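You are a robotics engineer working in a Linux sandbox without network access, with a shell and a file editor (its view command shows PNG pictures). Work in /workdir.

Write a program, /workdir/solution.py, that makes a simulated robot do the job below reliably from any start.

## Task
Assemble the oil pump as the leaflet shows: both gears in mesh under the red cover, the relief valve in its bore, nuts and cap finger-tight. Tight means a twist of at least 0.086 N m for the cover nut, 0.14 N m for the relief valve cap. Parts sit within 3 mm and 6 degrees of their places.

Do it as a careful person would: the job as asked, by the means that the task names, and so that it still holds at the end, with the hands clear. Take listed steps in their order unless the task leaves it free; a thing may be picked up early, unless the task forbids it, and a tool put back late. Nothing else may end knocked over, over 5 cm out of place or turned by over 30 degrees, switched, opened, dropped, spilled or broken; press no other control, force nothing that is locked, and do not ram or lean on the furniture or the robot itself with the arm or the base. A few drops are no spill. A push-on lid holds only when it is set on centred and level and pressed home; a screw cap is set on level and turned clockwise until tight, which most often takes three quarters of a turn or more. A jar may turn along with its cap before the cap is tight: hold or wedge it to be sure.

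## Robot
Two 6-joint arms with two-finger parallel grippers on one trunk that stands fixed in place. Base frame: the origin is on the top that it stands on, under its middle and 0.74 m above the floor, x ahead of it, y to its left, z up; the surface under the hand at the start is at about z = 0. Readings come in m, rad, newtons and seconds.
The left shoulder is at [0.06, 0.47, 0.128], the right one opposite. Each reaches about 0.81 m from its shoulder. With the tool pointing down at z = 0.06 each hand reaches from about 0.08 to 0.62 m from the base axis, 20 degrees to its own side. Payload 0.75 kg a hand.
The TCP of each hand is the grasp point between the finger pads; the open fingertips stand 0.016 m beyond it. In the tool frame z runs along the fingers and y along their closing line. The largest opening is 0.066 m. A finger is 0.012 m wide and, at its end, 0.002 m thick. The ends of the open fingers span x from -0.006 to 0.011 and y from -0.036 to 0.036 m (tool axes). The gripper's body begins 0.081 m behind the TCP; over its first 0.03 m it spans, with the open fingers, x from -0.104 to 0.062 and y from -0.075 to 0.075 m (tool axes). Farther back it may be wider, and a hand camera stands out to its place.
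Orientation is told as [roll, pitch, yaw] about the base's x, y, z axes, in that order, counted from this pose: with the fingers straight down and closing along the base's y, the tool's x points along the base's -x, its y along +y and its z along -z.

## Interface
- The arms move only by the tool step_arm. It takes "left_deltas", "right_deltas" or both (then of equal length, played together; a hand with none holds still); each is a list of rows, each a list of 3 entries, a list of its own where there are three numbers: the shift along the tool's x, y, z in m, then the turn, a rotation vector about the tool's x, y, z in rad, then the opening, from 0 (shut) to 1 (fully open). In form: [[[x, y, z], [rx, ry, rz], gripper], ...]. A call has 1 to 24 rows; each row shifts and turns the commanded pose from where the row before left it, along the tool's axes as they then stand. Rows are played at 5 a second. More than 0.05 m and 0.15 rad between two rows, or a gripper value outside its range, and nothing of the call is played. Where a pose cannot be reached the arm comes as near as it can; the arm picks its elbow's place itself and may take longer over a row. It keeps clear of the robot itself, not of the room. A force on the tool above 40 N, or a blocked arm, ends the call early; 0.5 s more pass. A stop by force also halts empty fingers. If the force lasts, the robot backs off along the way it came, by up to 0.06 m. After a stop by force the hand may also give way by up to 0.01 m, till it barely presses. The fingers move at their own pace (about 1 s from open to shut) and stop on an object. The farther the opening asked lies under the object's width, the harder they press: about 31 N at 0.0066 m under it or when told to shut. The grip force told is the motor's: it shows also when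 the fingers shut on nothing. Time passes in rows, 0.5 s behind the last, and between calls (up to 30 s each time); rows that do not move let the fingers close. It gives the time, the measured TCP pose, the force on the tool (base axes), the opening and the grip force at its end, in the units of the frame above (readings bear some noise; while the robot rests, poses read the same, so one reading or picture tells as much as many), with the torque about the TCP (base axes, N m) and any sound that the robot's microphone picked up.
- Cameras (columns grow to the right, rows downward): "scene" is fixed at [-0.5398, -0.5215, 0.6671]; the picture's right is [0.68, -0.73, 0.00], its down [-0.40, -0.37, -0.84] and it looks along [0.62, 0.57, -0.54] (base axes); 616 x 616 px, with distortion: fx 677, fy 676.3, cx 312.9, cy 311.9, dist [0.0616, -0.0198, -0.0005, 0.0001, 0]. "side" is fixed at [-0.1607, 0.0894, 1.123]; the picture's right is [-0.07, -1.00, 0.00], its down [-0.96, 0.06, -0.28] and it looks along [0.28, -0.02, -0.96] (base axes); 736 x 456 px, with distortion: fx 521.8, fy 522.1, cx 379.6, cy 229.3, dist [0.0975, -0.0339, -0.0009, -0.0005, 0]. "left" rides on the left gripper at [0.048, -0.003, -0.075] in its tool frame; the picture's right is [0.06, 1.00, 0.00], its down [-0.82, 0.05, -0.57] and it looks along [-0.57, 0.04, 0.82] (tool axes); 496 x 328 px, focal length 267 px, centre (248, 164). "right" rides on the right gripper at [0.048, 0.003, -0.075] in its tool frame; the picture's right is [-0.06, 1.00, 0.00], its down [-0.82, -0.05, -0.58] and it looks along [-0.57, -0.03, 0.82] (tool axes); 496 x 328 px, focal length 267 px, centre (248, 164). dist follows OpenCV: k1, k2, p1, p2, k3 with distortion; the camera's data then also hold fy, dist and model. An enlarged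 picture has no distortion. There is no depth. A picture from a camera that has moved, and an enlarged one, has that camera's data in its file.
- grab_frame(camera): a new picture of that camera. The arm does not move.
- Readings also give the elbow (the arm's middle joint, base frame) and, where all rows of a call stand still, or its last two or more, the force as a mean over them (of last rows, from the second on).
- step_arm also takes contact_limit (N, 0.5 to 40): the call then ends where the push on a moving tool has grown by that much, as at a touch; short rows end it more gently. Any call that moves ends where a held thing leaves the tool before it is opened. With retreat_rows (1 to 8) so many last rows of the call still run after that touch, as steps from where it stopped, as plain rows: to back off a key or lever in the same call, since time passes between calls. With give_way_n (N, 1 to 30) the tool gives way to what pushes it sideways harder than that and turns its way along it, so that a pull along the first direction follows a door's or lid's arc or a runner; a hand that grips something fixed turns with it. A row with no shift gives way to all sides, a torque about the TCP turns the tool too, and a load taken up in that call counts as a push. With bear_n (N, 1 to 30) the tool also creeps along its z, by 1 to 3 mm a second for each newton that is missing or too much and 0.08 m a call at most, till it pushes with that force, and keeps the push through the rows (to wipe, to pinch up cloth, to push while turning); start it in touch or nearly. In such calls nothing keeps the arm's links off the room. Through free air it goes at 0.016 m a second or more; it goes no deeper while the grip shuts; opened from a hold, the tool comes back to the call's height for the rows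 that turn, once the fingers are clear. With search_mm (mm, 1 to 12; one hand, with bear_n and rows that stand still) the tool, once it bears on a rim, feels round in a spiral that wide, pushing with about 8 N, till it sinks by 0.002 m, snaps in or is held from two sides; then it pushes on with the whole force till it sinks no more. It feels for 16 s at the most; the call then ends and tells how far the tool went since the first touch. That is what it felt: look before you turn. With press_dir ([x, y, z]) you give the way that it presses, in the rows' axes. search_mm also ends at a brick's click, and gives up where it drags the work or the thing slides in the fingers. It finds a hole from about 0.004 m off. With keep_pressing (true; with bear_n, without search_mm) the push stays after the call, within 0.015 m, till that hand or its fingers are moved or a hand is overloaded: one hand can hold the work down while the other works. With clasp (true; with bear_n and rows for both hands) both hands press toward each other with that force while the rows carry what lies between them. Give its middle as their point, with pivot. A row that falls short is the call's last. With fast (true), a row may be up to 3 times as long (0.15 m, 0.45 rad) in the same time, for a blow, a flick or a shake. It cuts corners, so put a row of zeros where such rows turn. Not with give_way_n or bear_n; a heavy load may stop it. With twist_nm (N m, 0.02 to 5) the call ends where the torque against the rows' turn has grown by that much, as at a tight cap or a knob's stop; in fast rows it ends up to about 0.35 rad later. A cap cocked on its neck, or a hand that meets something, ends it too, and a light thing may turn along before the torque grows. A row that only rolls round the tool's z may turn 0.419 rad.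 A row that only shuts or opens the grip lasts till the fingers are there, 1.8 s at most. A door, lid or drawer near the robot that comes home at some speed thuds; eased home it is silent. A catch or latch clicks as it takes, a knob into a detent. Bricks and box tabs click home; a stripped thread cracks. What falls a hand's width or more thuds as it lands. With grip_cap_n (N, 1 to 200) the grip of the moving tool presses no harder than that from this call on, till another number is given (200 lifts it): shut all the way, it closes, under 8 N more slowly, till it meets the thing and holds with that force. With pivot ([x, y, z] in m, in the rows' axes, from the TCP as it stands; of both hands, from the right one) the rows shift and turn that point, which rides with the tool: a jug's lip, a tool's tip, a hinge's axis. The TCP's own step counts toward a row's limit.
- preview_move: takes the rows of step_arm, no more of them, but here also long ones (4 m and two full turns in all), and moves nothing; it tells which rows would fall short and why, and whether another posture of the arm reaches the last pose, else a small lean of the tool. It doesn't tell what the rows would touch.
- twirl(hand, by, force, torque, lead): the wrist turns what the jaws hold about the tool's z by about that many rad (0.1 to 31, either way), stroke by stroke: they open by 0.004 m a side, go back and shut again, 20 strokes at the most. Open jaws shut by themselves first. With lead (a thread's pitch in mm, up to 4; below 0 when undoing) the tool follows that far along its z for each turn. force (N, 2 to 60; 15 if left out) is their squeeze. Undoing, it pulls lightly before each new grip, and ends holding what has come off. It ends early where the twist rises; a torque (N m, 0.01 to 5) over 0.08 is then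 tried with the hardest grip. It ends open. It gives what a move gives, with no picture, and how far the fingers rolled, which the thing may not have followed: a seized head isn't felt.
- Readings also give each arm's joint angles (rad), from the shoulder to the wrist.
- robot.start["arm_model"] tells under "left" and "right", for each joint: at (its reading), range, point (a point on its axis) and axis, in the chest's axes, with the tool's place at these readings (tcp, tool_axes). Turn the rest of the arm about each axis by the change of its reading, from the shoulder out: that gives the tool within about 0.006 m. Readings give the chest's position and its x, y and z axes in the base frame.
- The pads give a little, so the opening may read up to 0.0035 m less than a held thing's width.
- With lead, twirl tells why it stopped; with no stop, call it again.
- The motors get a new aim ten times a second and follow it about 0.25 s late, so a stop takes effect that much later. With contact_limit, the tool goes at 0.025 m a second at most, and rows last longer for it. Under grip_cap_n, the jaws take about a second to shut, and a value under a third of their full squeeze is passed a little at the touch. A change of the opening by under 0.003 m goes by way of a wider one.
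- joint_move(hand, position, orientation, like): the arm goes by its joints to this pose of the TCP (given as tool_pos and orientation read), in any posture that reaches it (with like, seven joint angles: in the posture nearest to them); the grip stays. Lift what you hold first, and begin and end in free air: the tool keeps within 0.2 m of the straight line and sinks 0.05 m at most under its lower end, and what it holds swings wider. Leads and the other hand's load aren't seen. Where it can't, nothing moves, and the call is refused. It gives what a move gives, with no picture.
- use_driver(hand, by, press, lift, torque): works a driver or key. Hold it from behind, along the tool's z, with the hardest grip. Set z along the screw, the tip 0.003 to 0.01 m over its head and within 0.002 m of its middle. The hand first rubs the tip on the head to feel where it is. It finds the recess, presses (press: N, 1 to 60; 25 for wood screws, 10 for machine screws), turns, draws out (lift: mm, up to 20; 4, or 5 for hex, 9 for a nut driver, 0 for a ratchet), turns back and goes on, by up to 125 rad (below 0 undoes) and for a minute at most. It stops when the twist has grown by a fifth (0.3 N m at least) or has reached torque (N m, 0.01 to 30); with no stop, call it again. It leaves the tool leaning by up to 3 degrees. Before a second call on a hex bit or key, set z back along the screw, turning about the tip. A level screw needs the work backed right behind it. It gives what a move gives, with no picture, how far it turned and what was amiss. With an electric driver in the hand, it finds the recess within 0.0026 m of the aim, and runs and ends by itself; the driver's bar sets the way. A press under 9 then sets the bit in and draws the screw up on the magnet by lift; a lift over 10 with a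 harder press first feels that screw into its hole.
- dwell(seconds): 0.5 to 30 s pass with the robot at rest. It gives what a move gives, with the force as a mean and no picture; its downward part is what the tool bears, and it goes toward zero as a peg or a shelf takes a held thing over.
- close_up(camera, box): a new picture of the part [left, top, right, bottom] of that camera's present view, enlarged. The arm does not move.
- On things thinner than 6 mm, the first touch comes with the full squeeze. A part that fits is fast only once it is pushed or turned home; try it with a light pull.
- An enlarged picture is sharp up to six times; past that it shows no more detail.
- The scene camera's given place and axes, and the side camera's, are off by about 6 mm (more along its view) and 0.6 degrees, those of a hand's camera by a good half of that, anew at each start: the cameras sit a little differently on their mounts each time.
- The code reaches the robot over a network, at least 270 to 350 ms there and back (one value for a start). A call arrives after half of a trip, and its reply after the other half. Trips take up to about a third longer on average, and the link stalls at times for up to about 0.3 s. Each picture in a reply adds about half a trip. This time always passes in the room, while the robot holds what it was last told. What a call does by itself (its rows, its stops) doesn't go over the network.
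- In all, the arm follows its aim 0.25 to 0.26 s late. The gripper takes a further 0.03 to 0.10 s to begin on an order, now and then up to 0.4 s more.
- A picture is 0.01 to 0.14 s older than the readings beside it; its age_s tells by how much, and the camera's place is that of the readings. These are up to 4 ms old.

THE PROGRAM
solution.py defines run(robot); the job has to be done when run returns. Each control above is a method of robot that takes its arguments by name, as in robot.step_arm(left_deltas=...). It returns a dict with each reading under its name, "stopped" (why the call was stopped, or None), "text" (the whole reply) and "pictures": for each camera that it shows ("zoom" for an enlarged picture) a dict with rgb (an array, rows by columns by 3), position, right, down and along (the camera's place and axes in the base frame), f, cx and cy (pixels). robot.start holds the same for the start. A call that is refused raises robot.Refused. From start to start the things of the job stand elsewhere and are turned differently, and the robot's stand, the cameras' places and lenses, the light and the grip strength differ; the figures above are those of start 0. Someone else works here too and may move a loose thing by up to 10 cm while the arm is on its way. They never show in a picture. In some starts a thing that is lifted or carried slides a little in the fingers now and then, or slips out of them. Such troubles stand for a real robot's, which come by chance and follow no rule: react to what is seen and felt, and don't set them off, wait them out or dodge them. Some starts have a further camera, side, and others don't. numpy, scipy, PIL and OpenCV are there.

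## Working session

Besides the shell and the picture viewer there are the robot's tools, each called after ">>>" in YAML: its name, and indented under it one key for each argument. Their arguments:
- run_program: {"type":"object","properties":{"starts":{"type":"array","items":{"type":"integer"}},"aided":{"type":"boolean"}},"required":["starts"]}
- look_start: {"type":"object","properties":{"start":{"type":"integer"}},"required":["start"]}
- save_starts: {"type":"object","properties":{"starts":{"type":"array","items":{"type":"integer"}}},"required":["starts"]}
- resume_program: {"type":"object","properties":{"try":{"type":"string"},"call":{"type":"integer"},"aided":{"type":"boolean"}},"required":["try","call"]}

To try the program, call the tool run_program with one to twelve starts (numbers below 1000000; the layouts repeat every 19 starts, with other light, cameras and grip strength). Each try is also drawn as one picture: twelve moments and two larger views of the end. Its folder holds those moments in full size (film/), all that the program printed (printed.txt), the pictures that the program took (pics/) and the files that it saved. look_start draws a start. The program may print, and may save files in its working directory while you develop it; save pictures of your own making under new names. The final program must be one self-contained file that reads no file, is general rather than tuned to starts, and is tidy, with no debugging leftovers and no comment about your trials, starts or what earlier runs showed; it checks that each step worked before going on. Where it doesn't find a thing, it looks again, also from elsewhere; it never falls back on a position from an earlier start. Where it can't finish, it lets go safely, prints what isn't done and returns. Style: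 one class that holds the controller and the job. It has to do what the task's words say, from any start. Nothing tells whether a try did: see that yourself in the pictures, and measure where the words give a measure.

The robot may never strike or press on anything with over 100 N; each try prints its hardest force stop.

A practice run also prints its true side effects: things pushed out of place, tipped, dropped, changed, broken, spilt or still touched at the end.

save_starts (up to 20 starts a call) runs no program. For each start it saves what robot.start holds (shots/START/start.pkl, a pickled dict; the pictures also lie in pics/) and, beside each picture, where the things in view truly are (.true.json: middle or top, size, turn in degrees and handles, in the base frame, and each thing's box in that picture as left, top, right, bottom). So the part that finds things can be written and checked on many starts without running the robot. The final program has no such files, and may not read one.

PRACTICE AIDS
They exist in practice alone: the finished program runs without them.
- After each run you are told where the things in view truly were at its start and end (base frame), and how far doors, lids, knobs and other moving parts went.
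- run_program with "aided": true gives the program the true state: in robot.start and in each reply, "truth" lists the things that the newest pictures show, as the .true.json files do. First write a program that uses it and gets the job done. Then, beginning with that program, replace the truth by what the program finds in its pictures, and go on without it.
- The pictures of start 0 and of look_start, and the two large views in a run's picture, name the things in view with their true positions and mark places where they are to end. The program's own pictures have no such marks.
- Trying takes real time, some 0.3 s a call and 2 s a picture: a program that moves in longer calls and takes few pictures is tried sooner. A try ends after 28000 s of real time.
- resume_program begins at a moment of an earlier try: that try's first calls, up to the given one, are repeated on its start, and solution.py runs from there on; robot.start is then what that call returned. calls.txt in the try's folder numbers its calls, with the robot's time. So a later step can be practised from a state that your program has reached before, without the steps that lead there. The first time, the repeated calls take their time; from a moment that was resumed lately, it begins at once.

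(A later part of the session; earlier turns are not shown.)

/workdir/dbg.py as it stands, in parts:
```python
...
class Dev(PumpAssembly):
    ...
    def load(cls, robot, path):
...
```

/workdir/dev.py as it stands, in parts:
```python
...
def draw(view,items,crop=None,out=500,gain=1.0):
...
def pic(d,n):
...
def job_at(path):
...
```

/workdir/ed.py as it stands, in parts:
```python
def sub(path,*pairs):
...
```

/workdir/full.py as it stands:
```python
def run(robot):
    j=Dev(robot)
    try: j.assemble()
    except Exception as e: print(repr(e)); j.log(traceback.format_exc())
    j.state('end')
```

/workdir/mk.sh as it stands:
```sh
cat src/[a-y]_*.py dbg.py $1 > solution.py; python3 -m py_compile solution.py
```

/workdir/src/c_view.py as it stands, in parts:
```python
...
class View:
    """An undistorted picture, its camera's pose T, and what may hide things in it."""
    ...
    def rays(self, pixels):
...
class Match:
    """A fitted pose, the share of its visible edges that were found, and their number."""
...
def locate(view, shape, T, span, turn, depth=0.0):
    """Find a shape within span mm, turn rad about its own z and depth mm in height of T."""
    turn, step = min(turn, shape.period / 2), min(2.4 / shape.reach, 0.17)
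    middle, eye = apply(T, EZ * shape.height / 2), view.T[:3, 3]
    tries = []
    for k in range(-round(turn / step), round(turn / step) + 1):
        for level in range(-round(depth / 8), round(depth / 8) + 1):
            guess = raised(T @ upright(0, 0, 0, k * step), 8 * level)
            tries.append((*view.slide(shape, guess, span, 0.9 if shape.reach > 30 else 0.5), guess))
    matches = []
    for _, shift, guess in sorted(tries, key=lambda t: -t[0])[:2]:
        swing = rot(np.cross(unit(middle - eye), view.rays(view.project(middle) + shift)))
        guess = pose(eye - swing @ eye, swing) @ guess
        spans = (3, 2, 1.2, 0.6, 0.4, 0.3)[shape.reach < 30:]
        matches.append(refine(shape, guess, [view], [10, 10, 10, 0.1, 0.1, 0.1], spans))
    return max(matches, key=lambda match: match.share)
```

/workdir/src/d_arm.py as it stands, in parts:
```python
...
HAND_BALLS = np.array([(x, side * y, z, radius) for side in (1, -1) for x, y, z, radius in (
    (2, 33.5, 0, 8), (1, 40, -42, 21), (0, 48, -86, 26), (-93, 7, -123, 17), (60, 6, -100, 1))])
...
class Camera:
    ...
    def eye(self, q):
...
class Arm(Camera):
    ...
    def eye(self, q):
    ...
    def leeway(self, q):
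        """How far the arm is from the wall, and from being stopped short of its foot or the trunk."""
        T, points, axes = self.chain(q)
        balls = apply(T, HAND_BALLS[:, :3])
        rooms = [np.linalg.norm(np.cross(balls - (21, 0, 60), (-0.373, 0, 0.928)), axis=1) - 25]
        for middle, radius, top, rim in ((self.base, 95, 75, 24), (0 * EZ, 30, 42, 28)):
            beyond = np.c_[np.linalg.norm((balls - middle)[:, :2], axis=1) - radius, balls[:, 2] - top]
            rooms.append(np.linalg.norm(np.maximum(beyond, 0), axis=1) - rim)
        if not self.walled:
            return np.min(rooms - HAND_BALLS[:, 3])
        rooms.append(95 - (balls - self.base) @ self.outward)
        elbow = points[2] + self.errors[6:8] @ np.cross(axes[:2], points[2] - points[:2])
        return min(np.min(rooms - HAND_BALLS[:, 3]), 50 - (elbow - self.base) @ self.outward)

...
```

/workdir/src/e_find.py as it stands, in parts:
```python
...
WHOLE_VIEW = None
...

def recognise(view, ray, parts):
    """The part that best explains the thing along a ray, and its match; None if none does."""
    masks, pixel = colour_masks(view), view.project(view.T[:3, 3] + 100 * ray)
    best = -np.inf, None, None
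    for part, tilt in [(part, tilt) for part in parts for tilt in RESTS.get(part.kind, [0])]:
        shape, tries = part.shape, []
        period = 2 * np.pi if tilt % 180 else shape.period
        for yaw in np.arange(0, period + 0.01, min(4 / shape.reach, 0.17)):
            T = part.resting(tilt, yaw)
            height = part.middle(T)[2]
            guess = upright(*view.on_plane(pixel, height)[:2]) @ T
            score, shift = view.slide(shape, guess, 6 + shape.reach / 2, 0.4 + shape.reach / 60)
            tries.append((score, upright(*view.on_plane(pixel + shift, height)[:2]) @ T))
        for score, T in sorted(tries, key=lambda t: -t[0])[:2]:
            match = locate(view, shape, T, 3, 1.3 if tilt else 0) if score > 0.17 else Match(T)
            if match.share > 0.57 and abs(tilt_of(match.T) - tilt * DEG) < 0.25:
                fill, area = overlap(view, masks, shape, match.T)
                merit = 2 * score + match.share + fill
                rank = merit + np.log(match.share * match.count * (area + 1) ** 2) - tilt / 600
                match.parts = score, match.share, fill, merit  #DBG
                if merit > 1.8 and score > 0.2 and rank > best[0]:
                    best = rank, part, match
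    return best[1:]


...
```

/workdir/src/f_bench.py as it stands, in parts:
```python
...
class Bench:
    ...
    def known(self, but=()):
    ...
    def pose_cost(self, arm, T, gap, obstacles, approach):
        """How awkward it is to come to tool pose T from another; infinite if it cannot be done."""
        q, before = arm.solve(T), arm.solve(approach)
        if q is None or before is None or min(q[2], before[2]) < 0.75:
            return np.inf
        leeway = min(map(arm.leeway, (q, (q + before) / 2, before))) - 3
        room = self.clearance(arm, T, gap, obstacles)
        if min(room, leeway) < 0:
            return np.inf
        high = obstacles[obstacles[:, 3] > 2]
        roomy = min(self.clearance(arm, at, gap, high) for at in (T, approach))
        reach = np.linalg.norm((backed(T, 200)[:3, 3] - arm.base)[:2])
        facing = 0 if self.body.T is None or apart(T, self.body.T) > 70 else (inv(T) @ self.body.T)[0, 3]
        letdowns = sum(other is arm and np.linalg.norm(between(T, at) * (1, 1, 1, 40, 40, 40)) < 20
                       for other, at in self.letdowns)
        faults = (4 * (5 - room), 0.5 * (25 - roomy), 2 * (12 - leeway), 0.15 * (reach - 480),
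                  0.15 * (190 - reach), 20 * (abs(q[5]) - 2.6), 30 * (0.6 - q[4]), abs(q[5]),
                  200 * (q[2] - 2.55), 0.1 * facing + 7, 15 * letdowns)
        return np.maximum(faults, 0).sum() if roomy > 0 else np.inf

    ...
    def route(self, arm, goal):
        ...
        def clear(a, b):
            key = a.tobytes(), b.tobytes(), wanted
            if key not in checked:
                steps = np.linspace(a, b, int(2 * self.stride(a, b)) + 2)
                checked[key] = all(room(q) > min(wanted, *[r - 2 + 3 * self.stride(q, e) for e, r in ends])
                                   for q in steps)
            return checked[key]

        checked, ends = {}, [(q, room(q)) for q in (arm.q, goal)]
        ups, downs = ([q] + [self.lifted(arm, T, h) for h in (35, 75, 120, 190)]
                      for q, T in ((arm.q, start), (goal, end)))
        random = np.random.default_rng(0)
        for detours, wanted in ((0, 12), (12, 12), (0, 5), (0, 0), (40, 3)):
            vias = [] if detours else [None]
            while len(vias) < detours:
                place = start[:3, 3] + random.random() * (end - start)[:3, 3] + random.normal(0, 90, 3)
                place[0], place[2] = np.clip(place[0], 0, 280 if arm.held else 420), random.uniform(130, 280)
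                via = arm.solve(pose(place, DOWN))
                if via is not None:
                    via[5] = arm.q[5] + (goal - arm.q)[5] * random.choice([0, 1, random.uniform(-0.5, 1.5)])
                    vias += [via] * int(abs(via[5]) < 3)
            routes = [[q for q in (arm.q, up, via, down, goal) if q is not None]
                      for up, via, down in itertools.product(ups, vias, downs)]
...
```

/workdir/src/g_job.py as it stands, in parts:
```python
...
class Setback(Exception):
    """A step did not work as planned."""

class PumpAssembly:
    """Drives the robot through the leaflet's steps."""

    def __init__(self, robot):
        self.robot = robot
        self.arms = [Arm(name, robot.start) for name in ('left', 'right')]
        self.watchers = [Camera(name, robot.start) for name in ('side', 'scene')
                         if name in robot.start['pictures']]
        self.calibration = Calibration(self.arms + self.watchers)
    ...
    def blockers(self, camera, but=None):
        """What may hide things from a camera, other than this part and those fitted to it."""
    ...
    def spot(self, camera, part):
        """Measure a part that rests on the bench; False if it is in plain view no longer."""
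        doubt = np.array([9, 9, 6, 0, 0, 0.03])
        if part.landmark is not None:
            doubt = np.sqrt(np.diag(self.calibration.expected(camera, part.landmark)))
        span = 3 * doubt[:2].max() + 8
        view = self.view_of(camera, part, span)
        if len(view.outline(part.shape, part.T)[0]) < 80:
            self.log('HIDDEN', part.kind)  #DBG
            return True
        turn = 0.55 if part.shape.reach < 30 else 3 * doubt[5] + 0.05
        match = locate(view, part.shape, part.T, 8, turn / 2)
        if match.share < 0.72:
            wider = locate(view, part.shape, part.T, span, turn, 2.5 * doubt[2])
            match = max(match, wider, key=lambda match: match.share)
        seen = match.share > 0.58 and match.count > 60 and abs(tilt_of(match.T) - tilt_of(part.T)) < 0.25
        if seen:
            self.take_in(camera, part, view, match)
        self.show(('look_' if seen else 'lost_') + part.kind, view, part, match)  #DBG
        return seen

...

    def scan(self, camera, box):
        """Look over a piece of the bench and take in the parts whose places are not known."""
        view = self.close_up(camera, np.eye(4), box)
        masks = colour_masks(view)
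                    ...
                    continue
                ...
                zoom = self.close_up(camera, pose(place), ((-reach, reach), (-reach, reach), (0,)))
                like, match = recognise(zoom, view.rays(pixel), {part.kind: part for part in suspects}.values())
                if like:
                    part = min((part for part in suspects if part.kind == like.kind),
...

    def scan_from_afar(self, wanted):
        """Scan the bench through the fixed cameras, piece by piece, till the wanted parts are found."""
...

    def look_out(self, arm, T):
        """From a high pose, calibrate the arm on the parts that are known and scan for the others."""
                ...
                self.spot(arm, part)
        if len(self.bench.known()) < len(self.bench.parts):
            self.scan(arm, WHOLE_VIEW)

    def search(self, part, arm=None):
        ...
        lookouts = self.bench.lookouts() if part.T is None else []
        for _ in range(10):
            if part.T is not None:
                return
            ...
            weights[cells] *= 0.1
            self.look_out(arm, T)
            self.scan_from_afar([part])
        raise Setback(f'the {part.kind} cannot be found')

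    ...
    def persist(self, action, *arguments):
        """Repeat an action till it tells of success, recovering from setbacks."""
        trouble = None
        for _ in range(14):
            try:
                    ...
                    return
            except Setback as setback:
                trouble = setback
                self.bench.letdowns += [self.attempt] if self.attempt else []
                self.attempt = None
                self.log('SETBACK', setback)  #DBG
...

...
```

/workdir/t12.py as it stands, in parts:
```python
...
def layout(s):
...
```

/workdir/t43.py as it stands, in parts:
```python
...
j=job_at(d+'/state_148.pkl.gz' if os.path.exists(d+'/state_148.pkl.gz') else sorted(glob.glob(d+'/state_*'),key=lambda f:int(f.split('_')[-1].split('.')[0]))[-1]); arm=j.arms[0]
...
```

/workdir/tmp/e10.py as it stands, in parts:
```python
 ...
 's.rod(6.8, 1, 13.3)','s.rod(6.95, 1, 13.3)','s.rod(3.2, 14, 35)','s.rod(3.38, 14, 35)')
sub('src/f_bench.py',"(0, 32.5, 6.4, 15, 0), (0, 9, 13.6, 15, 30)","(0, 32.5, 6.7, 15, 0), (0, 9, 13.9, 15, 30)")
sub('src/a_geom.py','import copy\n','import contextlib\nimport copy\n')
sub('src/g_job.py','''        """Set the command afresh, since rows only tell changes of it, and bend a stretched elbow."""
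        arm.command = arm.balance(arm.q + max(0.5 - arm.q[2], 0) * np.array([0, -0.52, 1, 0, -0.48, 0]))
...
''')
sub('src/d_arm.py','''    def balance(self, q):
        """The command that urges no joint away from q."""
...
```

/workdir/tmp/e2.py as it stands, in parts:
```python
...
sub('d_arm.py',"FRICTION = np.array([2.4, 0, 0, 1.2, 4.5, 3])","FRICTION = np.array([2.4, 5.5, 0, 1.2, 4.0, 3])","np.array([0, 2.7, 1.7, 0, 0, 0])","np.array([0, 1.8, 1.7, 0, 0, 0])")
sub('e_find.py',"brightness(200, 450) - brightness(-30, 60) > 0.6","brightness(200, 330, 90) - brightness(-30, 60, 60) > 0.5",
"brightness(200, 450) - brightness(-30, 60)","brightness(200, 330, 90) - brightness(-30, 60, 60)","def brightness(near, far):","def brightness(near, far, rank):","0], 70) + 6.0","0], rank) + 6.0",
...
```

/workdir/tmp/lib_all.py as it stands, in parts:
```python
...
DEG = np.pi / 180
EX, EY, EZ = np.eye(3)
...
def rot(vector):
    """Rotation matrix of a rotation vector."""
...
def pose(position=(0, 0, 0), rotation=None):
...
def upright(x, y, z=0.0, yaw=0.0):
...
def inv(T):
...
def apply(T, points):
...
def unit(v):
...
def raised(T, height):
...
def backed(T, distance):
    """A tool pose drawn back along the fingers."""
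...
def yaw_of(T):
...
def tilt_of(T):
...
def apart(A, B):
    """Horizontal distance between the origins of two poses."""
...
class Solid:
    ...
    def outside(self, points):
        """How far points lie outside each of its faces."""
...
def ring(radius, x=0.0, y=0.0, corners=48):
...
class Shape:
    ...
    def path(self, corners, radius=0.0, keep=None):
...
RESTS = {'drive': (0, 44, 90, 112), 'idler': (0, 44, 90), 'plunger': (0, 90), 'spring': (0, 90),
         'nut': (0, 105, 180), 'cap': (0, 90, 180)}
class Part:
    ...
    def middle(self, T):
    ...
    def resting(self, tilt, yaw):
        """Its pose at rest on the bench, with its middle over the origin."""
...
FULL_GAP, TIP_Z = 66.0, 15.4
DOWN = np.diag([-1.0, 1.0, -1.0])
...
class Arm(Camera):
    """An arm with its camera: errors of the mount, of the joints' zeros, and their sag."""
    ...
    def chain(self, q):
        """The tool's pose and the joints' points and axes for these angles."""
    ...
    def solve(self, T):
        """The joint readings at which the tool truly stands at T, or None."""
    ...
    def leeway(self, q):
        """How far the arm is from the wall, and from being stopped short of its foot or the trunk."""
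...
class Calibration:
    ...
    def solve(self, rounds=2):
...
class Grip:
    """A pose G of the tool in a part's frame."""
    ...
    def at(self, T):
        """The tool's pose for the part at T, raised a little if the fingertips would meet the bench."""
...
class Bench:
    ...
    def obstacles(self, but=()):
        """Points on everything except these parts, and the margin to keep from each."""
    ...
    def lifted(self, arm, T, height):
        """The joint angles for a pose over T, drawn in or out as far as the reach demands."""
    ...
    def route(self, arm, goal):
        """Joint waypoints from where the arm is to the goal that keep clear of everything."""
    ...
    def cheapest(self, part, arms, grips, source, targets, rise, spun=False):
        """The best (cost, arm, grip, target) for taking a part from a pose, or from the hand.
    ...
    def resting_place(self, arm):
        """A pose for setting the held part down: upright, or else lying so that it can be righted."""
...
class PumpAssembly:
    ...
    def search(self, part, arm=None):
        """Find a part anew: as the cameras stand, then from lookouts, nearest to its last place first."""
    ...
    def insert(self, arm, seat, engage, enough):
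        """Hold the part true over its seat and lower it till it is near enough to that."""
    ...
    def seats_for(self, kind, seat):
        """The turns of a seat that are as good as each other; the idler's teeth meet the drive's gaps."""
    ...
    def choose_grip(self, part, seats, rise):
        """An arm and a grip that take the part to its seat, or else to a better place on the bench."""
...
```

>>> run_program:
  starts: [78,0]
  aided: true

```text
start 78: the program ran to its end; ended at 205 s after 505 calls; force stops 0; side effects: none; picture: runs/032_start78/film.png
truly, at the start (base frame, m): oil pump body middle [0.203, -0.011, 0.039], turned 114.0 degrees; drive gear middle [0.118, -0.195, 0.035], turned -60.0 degrees; idler gear middle [0.182, 0.279, 0.025], turned -37.0 degrees; pump cover middle [0.092, 0.167, 0.013], turned -32.0 degrees; relief plunger middle [0.318, -0.403, 0.018], turned -127.0 degrees; relief spring middle [0.215, -0.137, 0.014], turned 153.0 degrees; cover nut middle [0.05, -0.102, 0.006], turned 62.0 degrees; cover nut middle [0.067, -0.255, 0.006], turned -72.0 degrees; relief valve cap middle [0.274, -0.123, 0.017], turned -3.0 degrees; leaflet middle [0.44, -0.085, 0.133], turned -92.0 degrees; duct tape middle [0.5, -0.45, 0.024], turned -78.0 degrees
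truly, at the end (base frame, m): oil pump body middle [0.203, -0.011, 0.039], turned 114.0 degrees; drive gear middle [0.118, -0.195, 0.035], turned -60.0 degrees; idler gear middle [0.182, 0.279, 0.025], turned -37.0 degrees; pump cover middle [0.092, 0.167, 0.013], turned -32.0 degrees; relief plunger middle [0.318, -0.403, 0.018], turned -127.0 degrees; relief spring middle [0.215, -0.137, 0.014], turned 153.0 degrees; cover nut middle [0.05, -0.102, 0.006], turned 62.0 degrees; cover nut middle [0.067, -0.255, 0.006], turned -72.0 degrees; relief valve cap middle [0.274, -0.123, 0.017], turned -3.0 degrees; duct tape middle [0.5, -0.45, 0.024], turned -78.0 degrees; leaflet middle [0.44, -0.085, 0.133], turned -92.0 degrees
left hand would fall short: row 4 (row 4: the arm would meet the robot's body; short by 0.011 m and 0.0 rad; no clear posture reaches the last pose from here; it does with the tool turned by [0.035, 0.262, -0.017] rad about the base axes)

start 0: the program ran to its end; ended at 183 s after 504 calls; force stops 0; side effects: none; picture: runs/032_start0/film.png
truly, at the start (base frame, m): oil pump body middle [0.149, -0.045, 0.039], turned 102.0 degrees; drive gear middle [0.022, 0.153, 0.035], turned -53.0 degrees; idler gear middle [0.085, 0.231, 0.025], turned 46.0 degrees; pump cover middle [0.136, 0.121, 0.013], turned -46.0 degrees; relief plunger middle [0.048, -0.053, 0.018], turned 72.0 degrees; relief spring middle [0.148, -0.169, 0.014], turned 110.0 degrees; cover nut middle [0.16, -0.221, 0.006], turned 169.0 degrees; cover nut middle [0.317, -0.23, 0.006], turned -13.0 degrees; relief valve cap middle [0.047, -0.245, 0.017], turned 1.0 degrees; duct tape middle [0.5, -0.45, 0.024], turned -78.0 degrees; leaflet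 middle [0.423, 0.072, 0.133], turned -98.0 degrees
truly, at the end (base frame, m): oil pump body middle [0.149, -0.045, 0.039], turned 102.0 degrees; drive gear middle [0.022, 0.153, 0.035], turned -53.0 degrees; idler gear middle [0.085, 0.231, 0.025], turned 46.0 degrees; pump cover middle [0.136, 0.121, 0.013], turned -46.0 degrees; relief plunger middle [0.048, -0.053, 0.018], turned 72.0 degrees; relief spring middle [0.148, -0.169, 0.014], turned 110.0 degrees; cover nut middle [0.16, -0.221, 0.006], turned 169.0 degrees; cover nut middle [0.317, -0.23, 0.006], turned -13.0 degrees; relief valve cap middle [0.047, -0.245, 0.017], turned 1.0 degrees; duct tape middle [0.5, -0.45, 0.024], turned -78.0 degrees; leaflet middle [0.423, 0.072, 0.133], turned -98.0 degrees
left hand would fall short: row 4 (row 4: the arm would meet the robot's body; short by 0.01 m and 0.0 rad; no clear posture reaches the last pose from here; it does with the tool turned by [0.035, 0.262, -0.017] rad about the base axes)
```

```bash
cd /workdir && cat > t44.py <<'EOF'
from dev import *
import re
st=pickle.load(open('shots/0/start.pkl','rb')); arms={n:Arm(n,st) for n in('left','right')}
for a in arms.values(): a.walled=False
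D=sum((pickle.load(open(f,'rb')) for f in glob.glob('runs/032_*/self.pkl')),[])
hit=[];free=[];other=0
for n,qa,qb,t in D:
    a=arms[n]; m=re.search(r'row 4: the arm would meet the robot.s body; short by ([0-9.]+) m',t)
    if 'short' not in t: free.append((a,qb)); continue
    if not m or 'row 3' in t or 'row 2' in t or 'row 1' in t: other+=1; continue
    A,B=a.chain(qa)[0],a.chain(qb)[0]; s=float(m.group(1))*1000
    q=a.solve(pose(unit((A-B)[:3,3])*s)@B)
    if q is not None: hit.append((a,q,s))
if __name__=='__main__':
  print(len(free),len(hit),other,np.percentile([a.leeway(q) for a,q,s in hit],[25,50,75,90,100]))
  for a,q,s in sorted(hit,key=lambda h:-h[0].leeway(h[1]))[:45]:
    T,p,_=a.chain(q); c=apply(T,(60,0,-100))
    print('%3.0f'%a.leeway(q),q[2:],'shoulder in tool',apply(inv(T),p[1]).round(),'cam r %.0f z %.0f'%(np.linalg.norm((c-p[1])[:2]),c[2]))
EOF
python3 t44.py
```

```text
815 181 4 [ 5.01  6.34  7.95 12.25 50.86]
 51 [ 2.31 -0.62  1.5  -2.02] shoulder in tool [-203.  -73.    3.] cam r 288 z 76
 42 [ 2.33 -0.5   1.47 -1.9 ] shoulder in tool [-169.  110.   12.] cam r 267 z 53
 22 [ 2.73 -0.27  1.   -2.67] shoulder in tool [-139.   19.  -84.] cam r 195 z 177
 19 [ 2.75 -1.06  1.16 -2.23] shoulder in tool [-164.  -31. -142.] cam r 230 z 125
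 17 [ 2.76 -0.23  0.65 -2.67] shoulder in tool [-156.  -37. -137.] cam r 219 z 161
 17 [ 2.72 -0.81  0.93 -1.04] shoulder in tool [ -54.  163. -132.] cam r 195 z 178
 17 [2.73 0.76 1.02 2.1 ] shoulder in tool [-157.  -33. -118.] cam r 217 z 166
 17 [ 2.74 -0.8   1.16 -2.27] shoulder in tool [-155.  -10. -108.] cam r 214 z 145
 16 [ 2.75 -0.62  1.1  -1.82] shoulder in tool [-121.  -75.  -97.] cam r 189 z 179
 15 [ 2.77 -0.25  0.92 -2.59] shoulder in tool [-132.  -33.  -98.] cam r 189 z 178
 14 [ 2.72 -0.5   0.98 -2.23] shoulder in tool [-144.  -50.  -99.] cam r 210 z 137
 14 [ 2.71 -0.74  1.1   1.01] shoulder in tool [ 159.   26. -106.] cam r 102 z 117
 14 [ 2.81 -1.17  0.98 -2.39] shoulder in tool [-144.  -61. -170.] cam r 224 z 119
 14 [ 2.72 -0.83  0.98 -2.42] shoulder in tool [-168.  -26. -129.] cam r 230 z 104
 13 [ 2.71 -0.74  1.1   1.01] shoulder in tool [ 159.   26. -107.] cam r 102 z 116
 13 [ 2.59 -0.73  1.31 -0.94] shoulder in tool [ -46. -175.  -70.] cam r 201 z 175
 13 [ 2.68 -0.5   1.01 -2.44] shoulder in tool [-163.  -20.  -92.] cam r 221 z 89
 12 [ 2.72 -0.7   1.14  0.76] shoulder in tool [153.  11. -98.] cam r 94 z 136
 12 [ 2.8  -0.63  0.76  1.48] shoulder in tool [ 102.  108. -140.] cam r 122 z 112
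 11 [ 2.62 -0.76  1.18  1.95] shoulder in tool [  85. -164.  -91.] cam r 155 z 68
 11 [ 2.81 -0.58  0.74 -1.95] shoulder in tool [-123.  -79. -139.] cam r 196 z 182
 11 [2.73 0.64 1.08 2.57] shoulder in tool [-148.   28.  -99.] cam r 210 z 144
 10 [ 2.51 -0.72  1.43  0.51] shoulder in tool [173. -73. -46.] cam r 145 z 126
 10 [2.7  0.12 0.79 0.68] shoulder in tool [ 114. -122. -110.] cam r 133 z 146
 10 [2.71 0.39 0.95 2.39] shoulder in tool [-150.  -45.  -95.] cam r 214 z 113
 10 [ 2.64 -0.62  1.07  1.06] shoulder in tool [165.  60. -91.] cam r 119 z 102
 10 [ 2.27  0.06  1.52 -0.88] shoulder in tool [119. 119.  59.] cam r 207 z 119
 10 [ 2.77 -0.53  1.12 -2.01] shoulder in tool [-118.  -55.  -90.] cam r 180 z 176
 10 [ 2.76 -0.04  0.71 -0.68] shoulder in tool [ 117. -102. -124.] cam r 119 z 136
  9 [ 2.24  0.07  1.51 -0.94] shoulder in tool [121. 130.  60.] cam r 212 z 93
  9 [ 2.71  0.63  0.89 -1.05] shoulder in tool [ 157.   61. -120.] cam r 113 z 105
  9 [ 2.63  0.29  0.86 -1.39] shoulder in tool [  88.  163. -100.] cam r 164 z 106
  9 [ 2.58  0.48  1.01 -1.76] shoulder in tool [ 66. 180. -83.] cam r 177 z 89
  9 [2.77 0.19 0.63 2.48] shoulder in tool [-140.   71. -138.] cam r 215 z 139
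  9 [2.28 0.02 1.65 0.16] shoulder in tool [126.  26.  77.] cam r 185 z 175
  9 [ 2.56 -0.64  1.3   1.16] shoulder in tool [167.  65. -56.] cam r 126 z 88
  9 [ 2.8   0.74  0.8  -1.65] shoulder in tool [  96. -114. -143.] cam r 124 z 101
  9 [ 2.28  0.27  1.6  -0.19] shoulder in tool [154.  42.  62.] cam r 192 z 140
  8 [ 2.22 -0.13  1.7  -2.  ] shoulder in tool [-84. 102.  92.] cam r 255 z 75
  8 [ 2.8   0.11  0.7  -0.66] shoulder in tool [ 124.  -74. -128.] cam r 102 z 127
  8 [ 2.3  -0.25  1.68  0.98] shoulder in tool [119.  59.  68.] cam r 188 z 128
  8 [ 2.79 -0.62  0.6   0.53] shoulder in tool [ 159.   15. -159.] cam r 114 z 105
  8 [ 2.57  0.65  1.43 -1.29] shoulder in tool [151. -62. -43.] cam r 120 z 99
  8 [ 2.51  0.25  1.18 -1.33] shoulder in tool [  95. -150.  -34.] cam r 168 z 131
  8 [2.61 0.79 0.99 1.98] shoulder in tool [-188.   69. -119.] cam r 258 z 143
```

```bash
cd /workdir && cat > t45.py <<'EOF'
from t44 import *
hit=[h for h in hit if h[0].leeway(h[1])<30]
TH=np.array([pose(-a.base)@a.chain(q)[0] for a,q,s in hit]); LH=np.array([a.leeway(q) for a,q,s in hit])
extra=[]
for f in glob.glob('runs/03[01]*/moves.pkl'):
    extra+=[(arms[m[0]],m[4]) for m in pickle.load(open(f,'rb')) if m[4][2]>2.45 and 'start78' not in f][::3]
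TF=np.array([pose(-a.base)@a.chain(q)[0] for a,q in free+extra])
def d(T,b):
    out=[]
    for s in(1,-1):
        p=T[:,:3,:3]@(b[:3]*(1,s,1))+T[:,:3,3]
        out.append(np.hypot(np.maximum(np.hypot(p[:,0],p[:,1])-95,0),np.maximum(p[:,2]-75,0))-24-b[3])
    return np.minimum(*out)
rng=np.random.default_rng(0)
for k in range(3):
    def loss(b): return (np.maximum(np.minimum(LH,d(TH,b))-4,0)**2).sum()+0.5*(np.minimum(d(TF,b)+1,0)**2).sum()
    C=[np.r_[rng.uniform(-110,70),rng.uniform(0,70),rng.uniform(-220,-20),rng.uniform(1,40)] for _ in range(6000)]
    best=[]
    for b in sorted(C,key=loss)[:6]:
        for sc in np.geomspace(12,1,500):
            c=b+rng.normal(size=4)*sc; c[3]=max(c[3],1)
            if loss(c)<loss(b): b=c
        best.append(b)
    b=min(best,key=loss); print(b.round(),loss(b),loss(np.array([0,0,-50,1.])),np.sort(d(TF,b))[:6]); LH=np.minimum(LH,d(TH,b)); print(np.percentile(LH,[25,50,75,90,100]))
print(np.sort([s for a,q,s in hit])[:20])
EOF
python3 t45.py
```

```text
[-96. -21. -93.   1.] 2359.3605154765096 3660.8625409492392 [-7.94 -6.2  -6.09 -5.12 -4.44 -4.08]
[ 4.    5.84  7.43  9.4  22.11]
[ -1.  38. -51.  27.] 1524.8884408394097 2286.613908723659 [-6.43 -5.71 -5.47 -5.11 -5.03 -4.79]
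[ 2.62  5.02  6.56  8.24 16.74]
[ 56.  -7. -87.   1.] 993.0281947811606 1325.6485117873544 [-3.54 -2.93 -2.65 -2.45 -1.34 -0.77]
[ 1.97  4.41  6.15  7.68 16.74]
[3. 3. 3. 3. 3. 3. 3. 3. 3. 3. 3. 3. 3. 3. 3. 3. 3. 3. 3. 3.]
```

```bash
cd /workdir && python3 - <<'EOF'
from ed import sub
sub('c_view.py','''    return max(matches, key=lambda match: match.share)
''','''    return max(matches, key=lambda match: match.share)


def right_way_round(view, shape, match):
    """A match, or the one half a turn from it where that is clearly better."""
    if shape.period < 2 * np.pi:
        return match
    turned = locate(view, shape, match.T @ upright(0, 0, 0, np.pi), 2, 0)
    return turned if turned.share > match.share + 0.07 else match
''')
sub('e_find.py','''            match = locate(view, shape, T, 3, 1.3 if tilt else 0) if score > 0.17 else Match(T)
''','''            if score < 0.2:
                break
            match = right_way_round(view, shape, locate(view, shape, T, 3, 1.3 if tilt else 0))
''',"if merit > 1.8 and score > 0.2 and rank","if merit > 1.8 and rank",
'''def recognise(view, ray, parts):
    """The part that best explains the thing along a ray, and its match; None if none does."""
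''','''def recognise(view, ray, parts, propped):
    """The part that best explains the thing along a ray, and its match; None if none does.

    A part that may be propped up by another is tried at all tilts.
    """
''','''    for part, tilt in [(part, tilt) for part in parts for tilt in RESTS.get(part.kind, [0])]:
''','''    postures = [(part, tilt) for part in parts
                for tilt in (range(0, 181, 20) if propped else RESTS.get(part.kind, [0]))]
    for part, tilt in postures:
''')
sub('d_arm.py','''        if not self.walled:
            return np.min(rooms - HAND_BALLS[:, 3])
''','''        radii = HAND_BALLS[:, 3] + 14 * (1 - T[2, 2] ** 2)
        if not self.walled:
            return np.min(rooms - radii)
''',"min(np.min(rooms - HAND_BALLS[:, 3]), 50","min(np.min(rooms - radii), 50")
sub('f_bench.py',"if roomy > 0 else np.inf","if roomy > 0 and letdowns < 2 else np.inf",
'''        checked, ends = {},''','''        def aside(T):
            around = (arm.solve(upright(*shift, 35) @ T) for shift in ring(60, corners=12))
            return max((q for q in around if q is not None), key=room, default=None)

        checked, ends = {},''',
'''            vias = [] if detours else [None]
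''','''            if not wanted:
                ups, downs = ups + [aside(start)], downs + [aside(end)]
            vias = [] if detours else [None]
''')
sub('g_job.py','''            match = max(match, wider, key=lambda match: match.share)
''','''            match = right_way_round(view, part.shape, wider if wider.share > match.share else match)
''','''class PumpAssembly:''','''class Lost(Setback):
    """A part is nowhere to be seen."""


class PumpAssembly:''',
'''    def scan(self, camera, box):''','''    def scan(self, camera, box, propped=False):''',
'''                like, match = recognise(zoom, view.rays(pixel), {part.kind: part for part in suspects}.values())
''','''                kinds = {part.kind: part for part in suspects if part.T is None or not propped}
                like, match = recognise(zoom, view.rays(pixel), kinds.values(), propped)
''',
'''    def look_out(self, arm, T):''','''    def look_out(self, arm, T, propped=False):''',
'''        if len(self.bench.known()) < len(self.bench.parts):
            self.scan(arm, WHOLE_VIEW)''','''        if len(self.bench.known()) < len(self.bench.parts):
            self.scan(arm, WHOLE_VIEW, propped)''',
'''        for _ in range(10):
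            if part.T is not None:''','''        for tries in range(20):
            if part.T is not None:''',
'''            self.look_out(arm, T)
            self.scan_from_afar([part])
        raise Setback(f'the {part.kind} cannot be found')''','''            self.look_out(arm, T, propped=tries >= 5 and tries % 2)
            if tries < 5:
                self.scan_from_afar([part])
        raise Lost(f'the {part.kind} cannot be found')''',
'''        trouble = None
        for _ in range(14):''','''        trouble, self.attempt, self.bench.letdowns = None, None, []
        for _ in range(18):''',
'''            except Setback as setback:
                trouble = setback
                self.bench.letdowns += [self.attempt] if self.attempt else []
''','''            except Lost:
                raise
            except Setback as setback:
                trouble = setback
                self.bench.letdowns = self.bench.letdowns + [self.attempt] if self.attempt else []
''','''        """Repeat an action till it tells of success, recovering from setbacks."""''',
'''        """Repeat an action till it tells of success, shunning the poses that fail while any are left."""''')
EOF
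sh mk.sh full.py; python3 t43.py | tail -12 | cut -c1-150
cat > t46.py <<'EOF'
from dev import *
# replay of recognise on a saved close-up: run dir, state, call, camera, kind, propped
d,st,call,cam,kind,prop=sys.argv[1:7]; j=job_at(f'runs/{d}/state_{st}.pkl.gz')
c=[c for c in j.arms+j.watchers if c.name==cam][0]; p=pic('runs/'+d,int(call)); part=[p for p in j.bench.parts if p.kind==kind][0]
if c in j.arms:
    t=[float(l.split()[1]) for l in open(f'runs/{d}/calls.txt') if l.split()[0]==call][0]
    c.q=[m for m in pickle.load(open(f'runs/{d}/moves.pkl','rb')) if m[1]<=t+.1 and m[0]==cam][-1][4]
P=np.array(list(map(float,sys.argv[7:10]))); part.T=None
v=View(p,c.eye(c.q),j.blockers(c)); t0=time.time()
like,m=recognise(v,unit(P-v.T[:3,3]),[part],int(prop)); print(like,m and (m.T[:3,3],yaw_of(m.T)/DEG,tilt_of(m.T)/DEG,m.parts),time.time()-t0)
cv2.imwrite('tmp/m.png',draw(v,[(part.shape,m.T if m else pose(P))],out=800))
EOF
ls runs/031_start74/state*; python3 t46.py 031_start74 $(ls runs/031_start74/state* | sed 's/.*_//; s/\..*//' | sort -n | head -1) 24 side body 0 112 -135 30
```

```text
 [ 451.94 -214.86  267.14]
 [ 504.58 -219.16    2.1 ]]
None
35 [440.41 249.1  107.73] [(6, 40), (3, 40), (-1, 40), (-3, 40), (-5, 40), (-11, 40), (-13, 40), (-17, 40)]
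[(-17, 40), (-18, 40), (-6, 40), (8, 40), (21, 40), (36, 40), (40, 40), (40, 40), (40, 40), (40, 40), (40, 40), (40, 40), (40, 40), (40, 40)]
75 [418.79 261.65 147.73] [(6, 40), (-2, 40), (-7, 40), (-14, 40), (-22, 40), (-27, 40), (-25, 40), (-26, 40)]
[(-26, 40), (-13, 40), (1, 40), (13, 40), (29, 40), (40, 40), (40, 40), (40, 40), (40, 40), (40, 40), (40, 40), (40, 40), (40, 40), (40, 40)]
PLAN idler left 74.0 lean 59.999999999999986 direct False
[419.52 243.58  32.25] [-0.6  -0.36 -0.72] [ 0.78 -0.46 -0.42] True
PLAN idler left 148.0 lean 107.99999999999999 direct False
[381.06 252.33  32.89] [ 0.18 -0.58 -0.79] [-0.97  0.04 -0.25] True
SEARCH idler
runs/031_start74/state_1901.pkl.gz
runs/031_start74/state_51.pkl.gz
<dev.Part object at 0x7f122cd9aba0> (array([ 124.95, -150.32,    0.89]), np.float64(155.71291928627022), np.float64(0.1608792979741997), (0.4620900266499632, np.float64(0.8291354663036079), np.float64(0.8442986111111112), np.float64(2.5976141307146454))) 2.454338550567627Traceback (most recent call last):
  File "/workdir/t43.py", line 21, in <module>
    a,g=j.choose_grip(part,j.seats_for('idler',j.steps[1][1]),49); T=g.at(part.T)
        ~~~~~~~~~~~~~^^^^^^^^^^^^^^^^^^^^^^^^^^^^^^^^^^^^^^^^^^^^
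  File "/workdir/tmp/lib_all.py", line 1898, in choose_grip
    self.search(part)
    ~~~~~~~~~~~^^^^^^
  File "/workdir/tmp/lib_all.py", line 1736, in search
    self.scan_from_afar([part])
    ~~~~~~~~~~~~~~~~~~~^^^^^^^^
  File "/workdir/tmp/lib_all.py", line 1712, in scan_from_afar
    self.scan(camera, ((-50, 420), (y - 215, y + 215), (0,)))
    ~~~~~~~~~^^^^^^^^^^^^^^^^^^^^^^^^^^^^^^^^^^^^^^^^^^^^^^^^
  File "/workdir/tmp/lib_all.py", line 1683, in scan
    view = self.close_up(camera, np.eye(4), box)
  File "/workdir/tmp/lib_all.py", line 1547, in close_up
    reply = self.robot.close_up(camera=camera.name, box=[int(v) for v in np.r_[corner, corner + size]])
            ^^^^^^^^^^
AttributeError: 'Dev' object has no attribute 'robot'
```

```bash
cd /workdir && cat > t29.py <<'EOF'
# planner test for fallen parts, with routes
import sys; sys.path.insert(0,'/workdir')
from t12 import *
K_=[('spring',90),('plunger',90),('nut',105),('cap',90),('cover',0),('idler',90),('idler',44),('drive',90),('drive',112),('idler',90),('drive',90),('drive',44)]
def case(seed):
    rng=np.random.default_rng(seed)
    s=int(rng.integers(19)); j=layout(s); kind,tilt=K_[seed%len(K_)]
    for a in j.arms: a.q=a.solve(pose(a.base+(270,0,170),DOWN))
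    for part,seat,engage in j.steps:
        if part.kind==kind: break
        part.seat=seat; part.T=j.body.T@seat; j.fitted.append(part)
    ob=j.bench.obstacles([part]); tree=cKDTree(ob[ob[:,2]<60,:2]); c=part.T[:2,3]
    while True:
        T=upright(*(c+rot(EZ*rng.uniform(0,7))[:2,0]*rng.uniform(40,110)))@part.resting(tilt,rng.uniform(0,7))
        if tree.query(apply(T,part.cloud)[:,:2])[0].min()>8 and apart(T,j.body.T)>65 and -30<T[0,3]<420 and np.hypot(*T[:2,3])>50 and min(np.linalg.norm(T[:2,3]-a.base[:2]) for a in j.arms)>100 and j.bench.screens[-1][0].outside(T[:3,3]+5*EZ).max()>0: break
    part.T=T; return j,part,seat,engage,'%d: %d %s %d %s: '%(seed,s,kind,tilt,part.middle(T)[:2].round())
def trial(seed):
    j,part,seat,engage,o=case(seed); kind=part.kind; t0=time.time(); B=j.bench
    def go(a,T,h):
        q=B.lifted(a,T,h)
        if q is None or B.route(a,q) is None: return False
        a.q=q; return True
    try:
        for k in range(9):
            seats=j.seats_for(kind,seat); a,g=j.choose_grip(part,seats,engage+27); T=g.at(part.T)
            o+=a.name[0].upper()+'/%d'%round(180-tilt_of(g.G)/DEG); a.opening=a.gap=66
            clear = TIP_Z - apply(inv(g.G), part.cloud)[:, 2].min()
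            if not go(a,backed(T,clear+35),10): o+=' noway '; B.letdowns+=[(a,T)]*2; continue
            a.held=part; a.hold=inv(T)@part.T; a.width=a.gap=g.width; a.opening=0; part.source=part.T
            q=a.solve(raised(backed(T,15),10))
            if q is None: o+=' NOLIFT'; break
            a.q=q
            X=B.cheapest(part,[a],[Grip(inv(a.hold),a.width)],None,seats if g.G[2,2]<-.9 else [],engage+20)[3]
            if X is not None: o+=' in' if go(a,X@inv(a.hold),engage+27) else ' NOWAYIN'; break
            T=B.resting_place(a)
            if not go(a,T@inv(a.hold),15): o+=' NOWAYOUT'; break
            a.held=None
            t=round(tilt_of(T)/DEG); o+='>%d '%t
            part.T=upright(*T[:2,3],0,yaw_of(T)) if t<42 else T
            for b in j.arms: b.q=b.solve(pose(b.base+(270,0,170),DOWN))
        else: o+=' LOOP'
    except Setback as e: o+=' FAIL'
    print(o,'%.0fs'%(time.time()-t0),flush=True)
if __name__=='__main__':
    for seed in eval(sys.argv[1]): trial(seed)
EOF
(timeout 560 python3 t29.py 'range(0,300)' > tmp/a0.txt 2>&1 & timeout 560 python3 t29.py 'range(300,600)' > tmp/a1.txt 2>&1; wait); cat tmp/a0.txt tmp/a1.txt | wc -l; cat tmp/a0.txt tmp/a1.txt | grep -E "noway|NO|FAIL|LOOP|Error"
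```

```text
352
2: 15 nut 105 [60. 76.]:  FAIL 16s
33: 16 idler 90 [ 177. -411.]:  FAIL 3s
103: 10 drive 90 [146. 365.]:  FAIL 5s
134: 14 nut 105 [ 165. -404.]:  FAIL 7s
324: 9 spring 90 [ -11. -377.]:  FAIL 5s
361: 13 plunger 90 [  53. -342.]:  FAIL 3s
372: 11 spring 90 [ 164. -379.]:  FAIL 4s
432: 14 spring 90 [  20. -360.]:  FAIL 4s
461: 18 idler 90 [181. 408.]:  FAIL 3s
```

```bash
cd /workdir && sh mk.sh full.py && sed "s/^def trial(seed):/import inspect,textwrap\nexec(textwrap.dedent(inspect.getsource(Bench.route)).replace('if not wanted:','if False:'),Bench.route.__globals__); Bench.route=Bench.route.__globals__['route']\ndef trial(seed):/" t29.py > t29b.py && (nohup python3 t29b.py 'range(0,480)' > tmp/a2.txt 2>&1 &) ; sleep 20; cat tmp/a2.txt
```

```text
0: 16 spring 90 [  6. 116.]: L/96>90 L/60>0 R/0 in 8s
1: 8 plunger 90 [ 72. -86.]: R/60>0 R/0 in 2s
```

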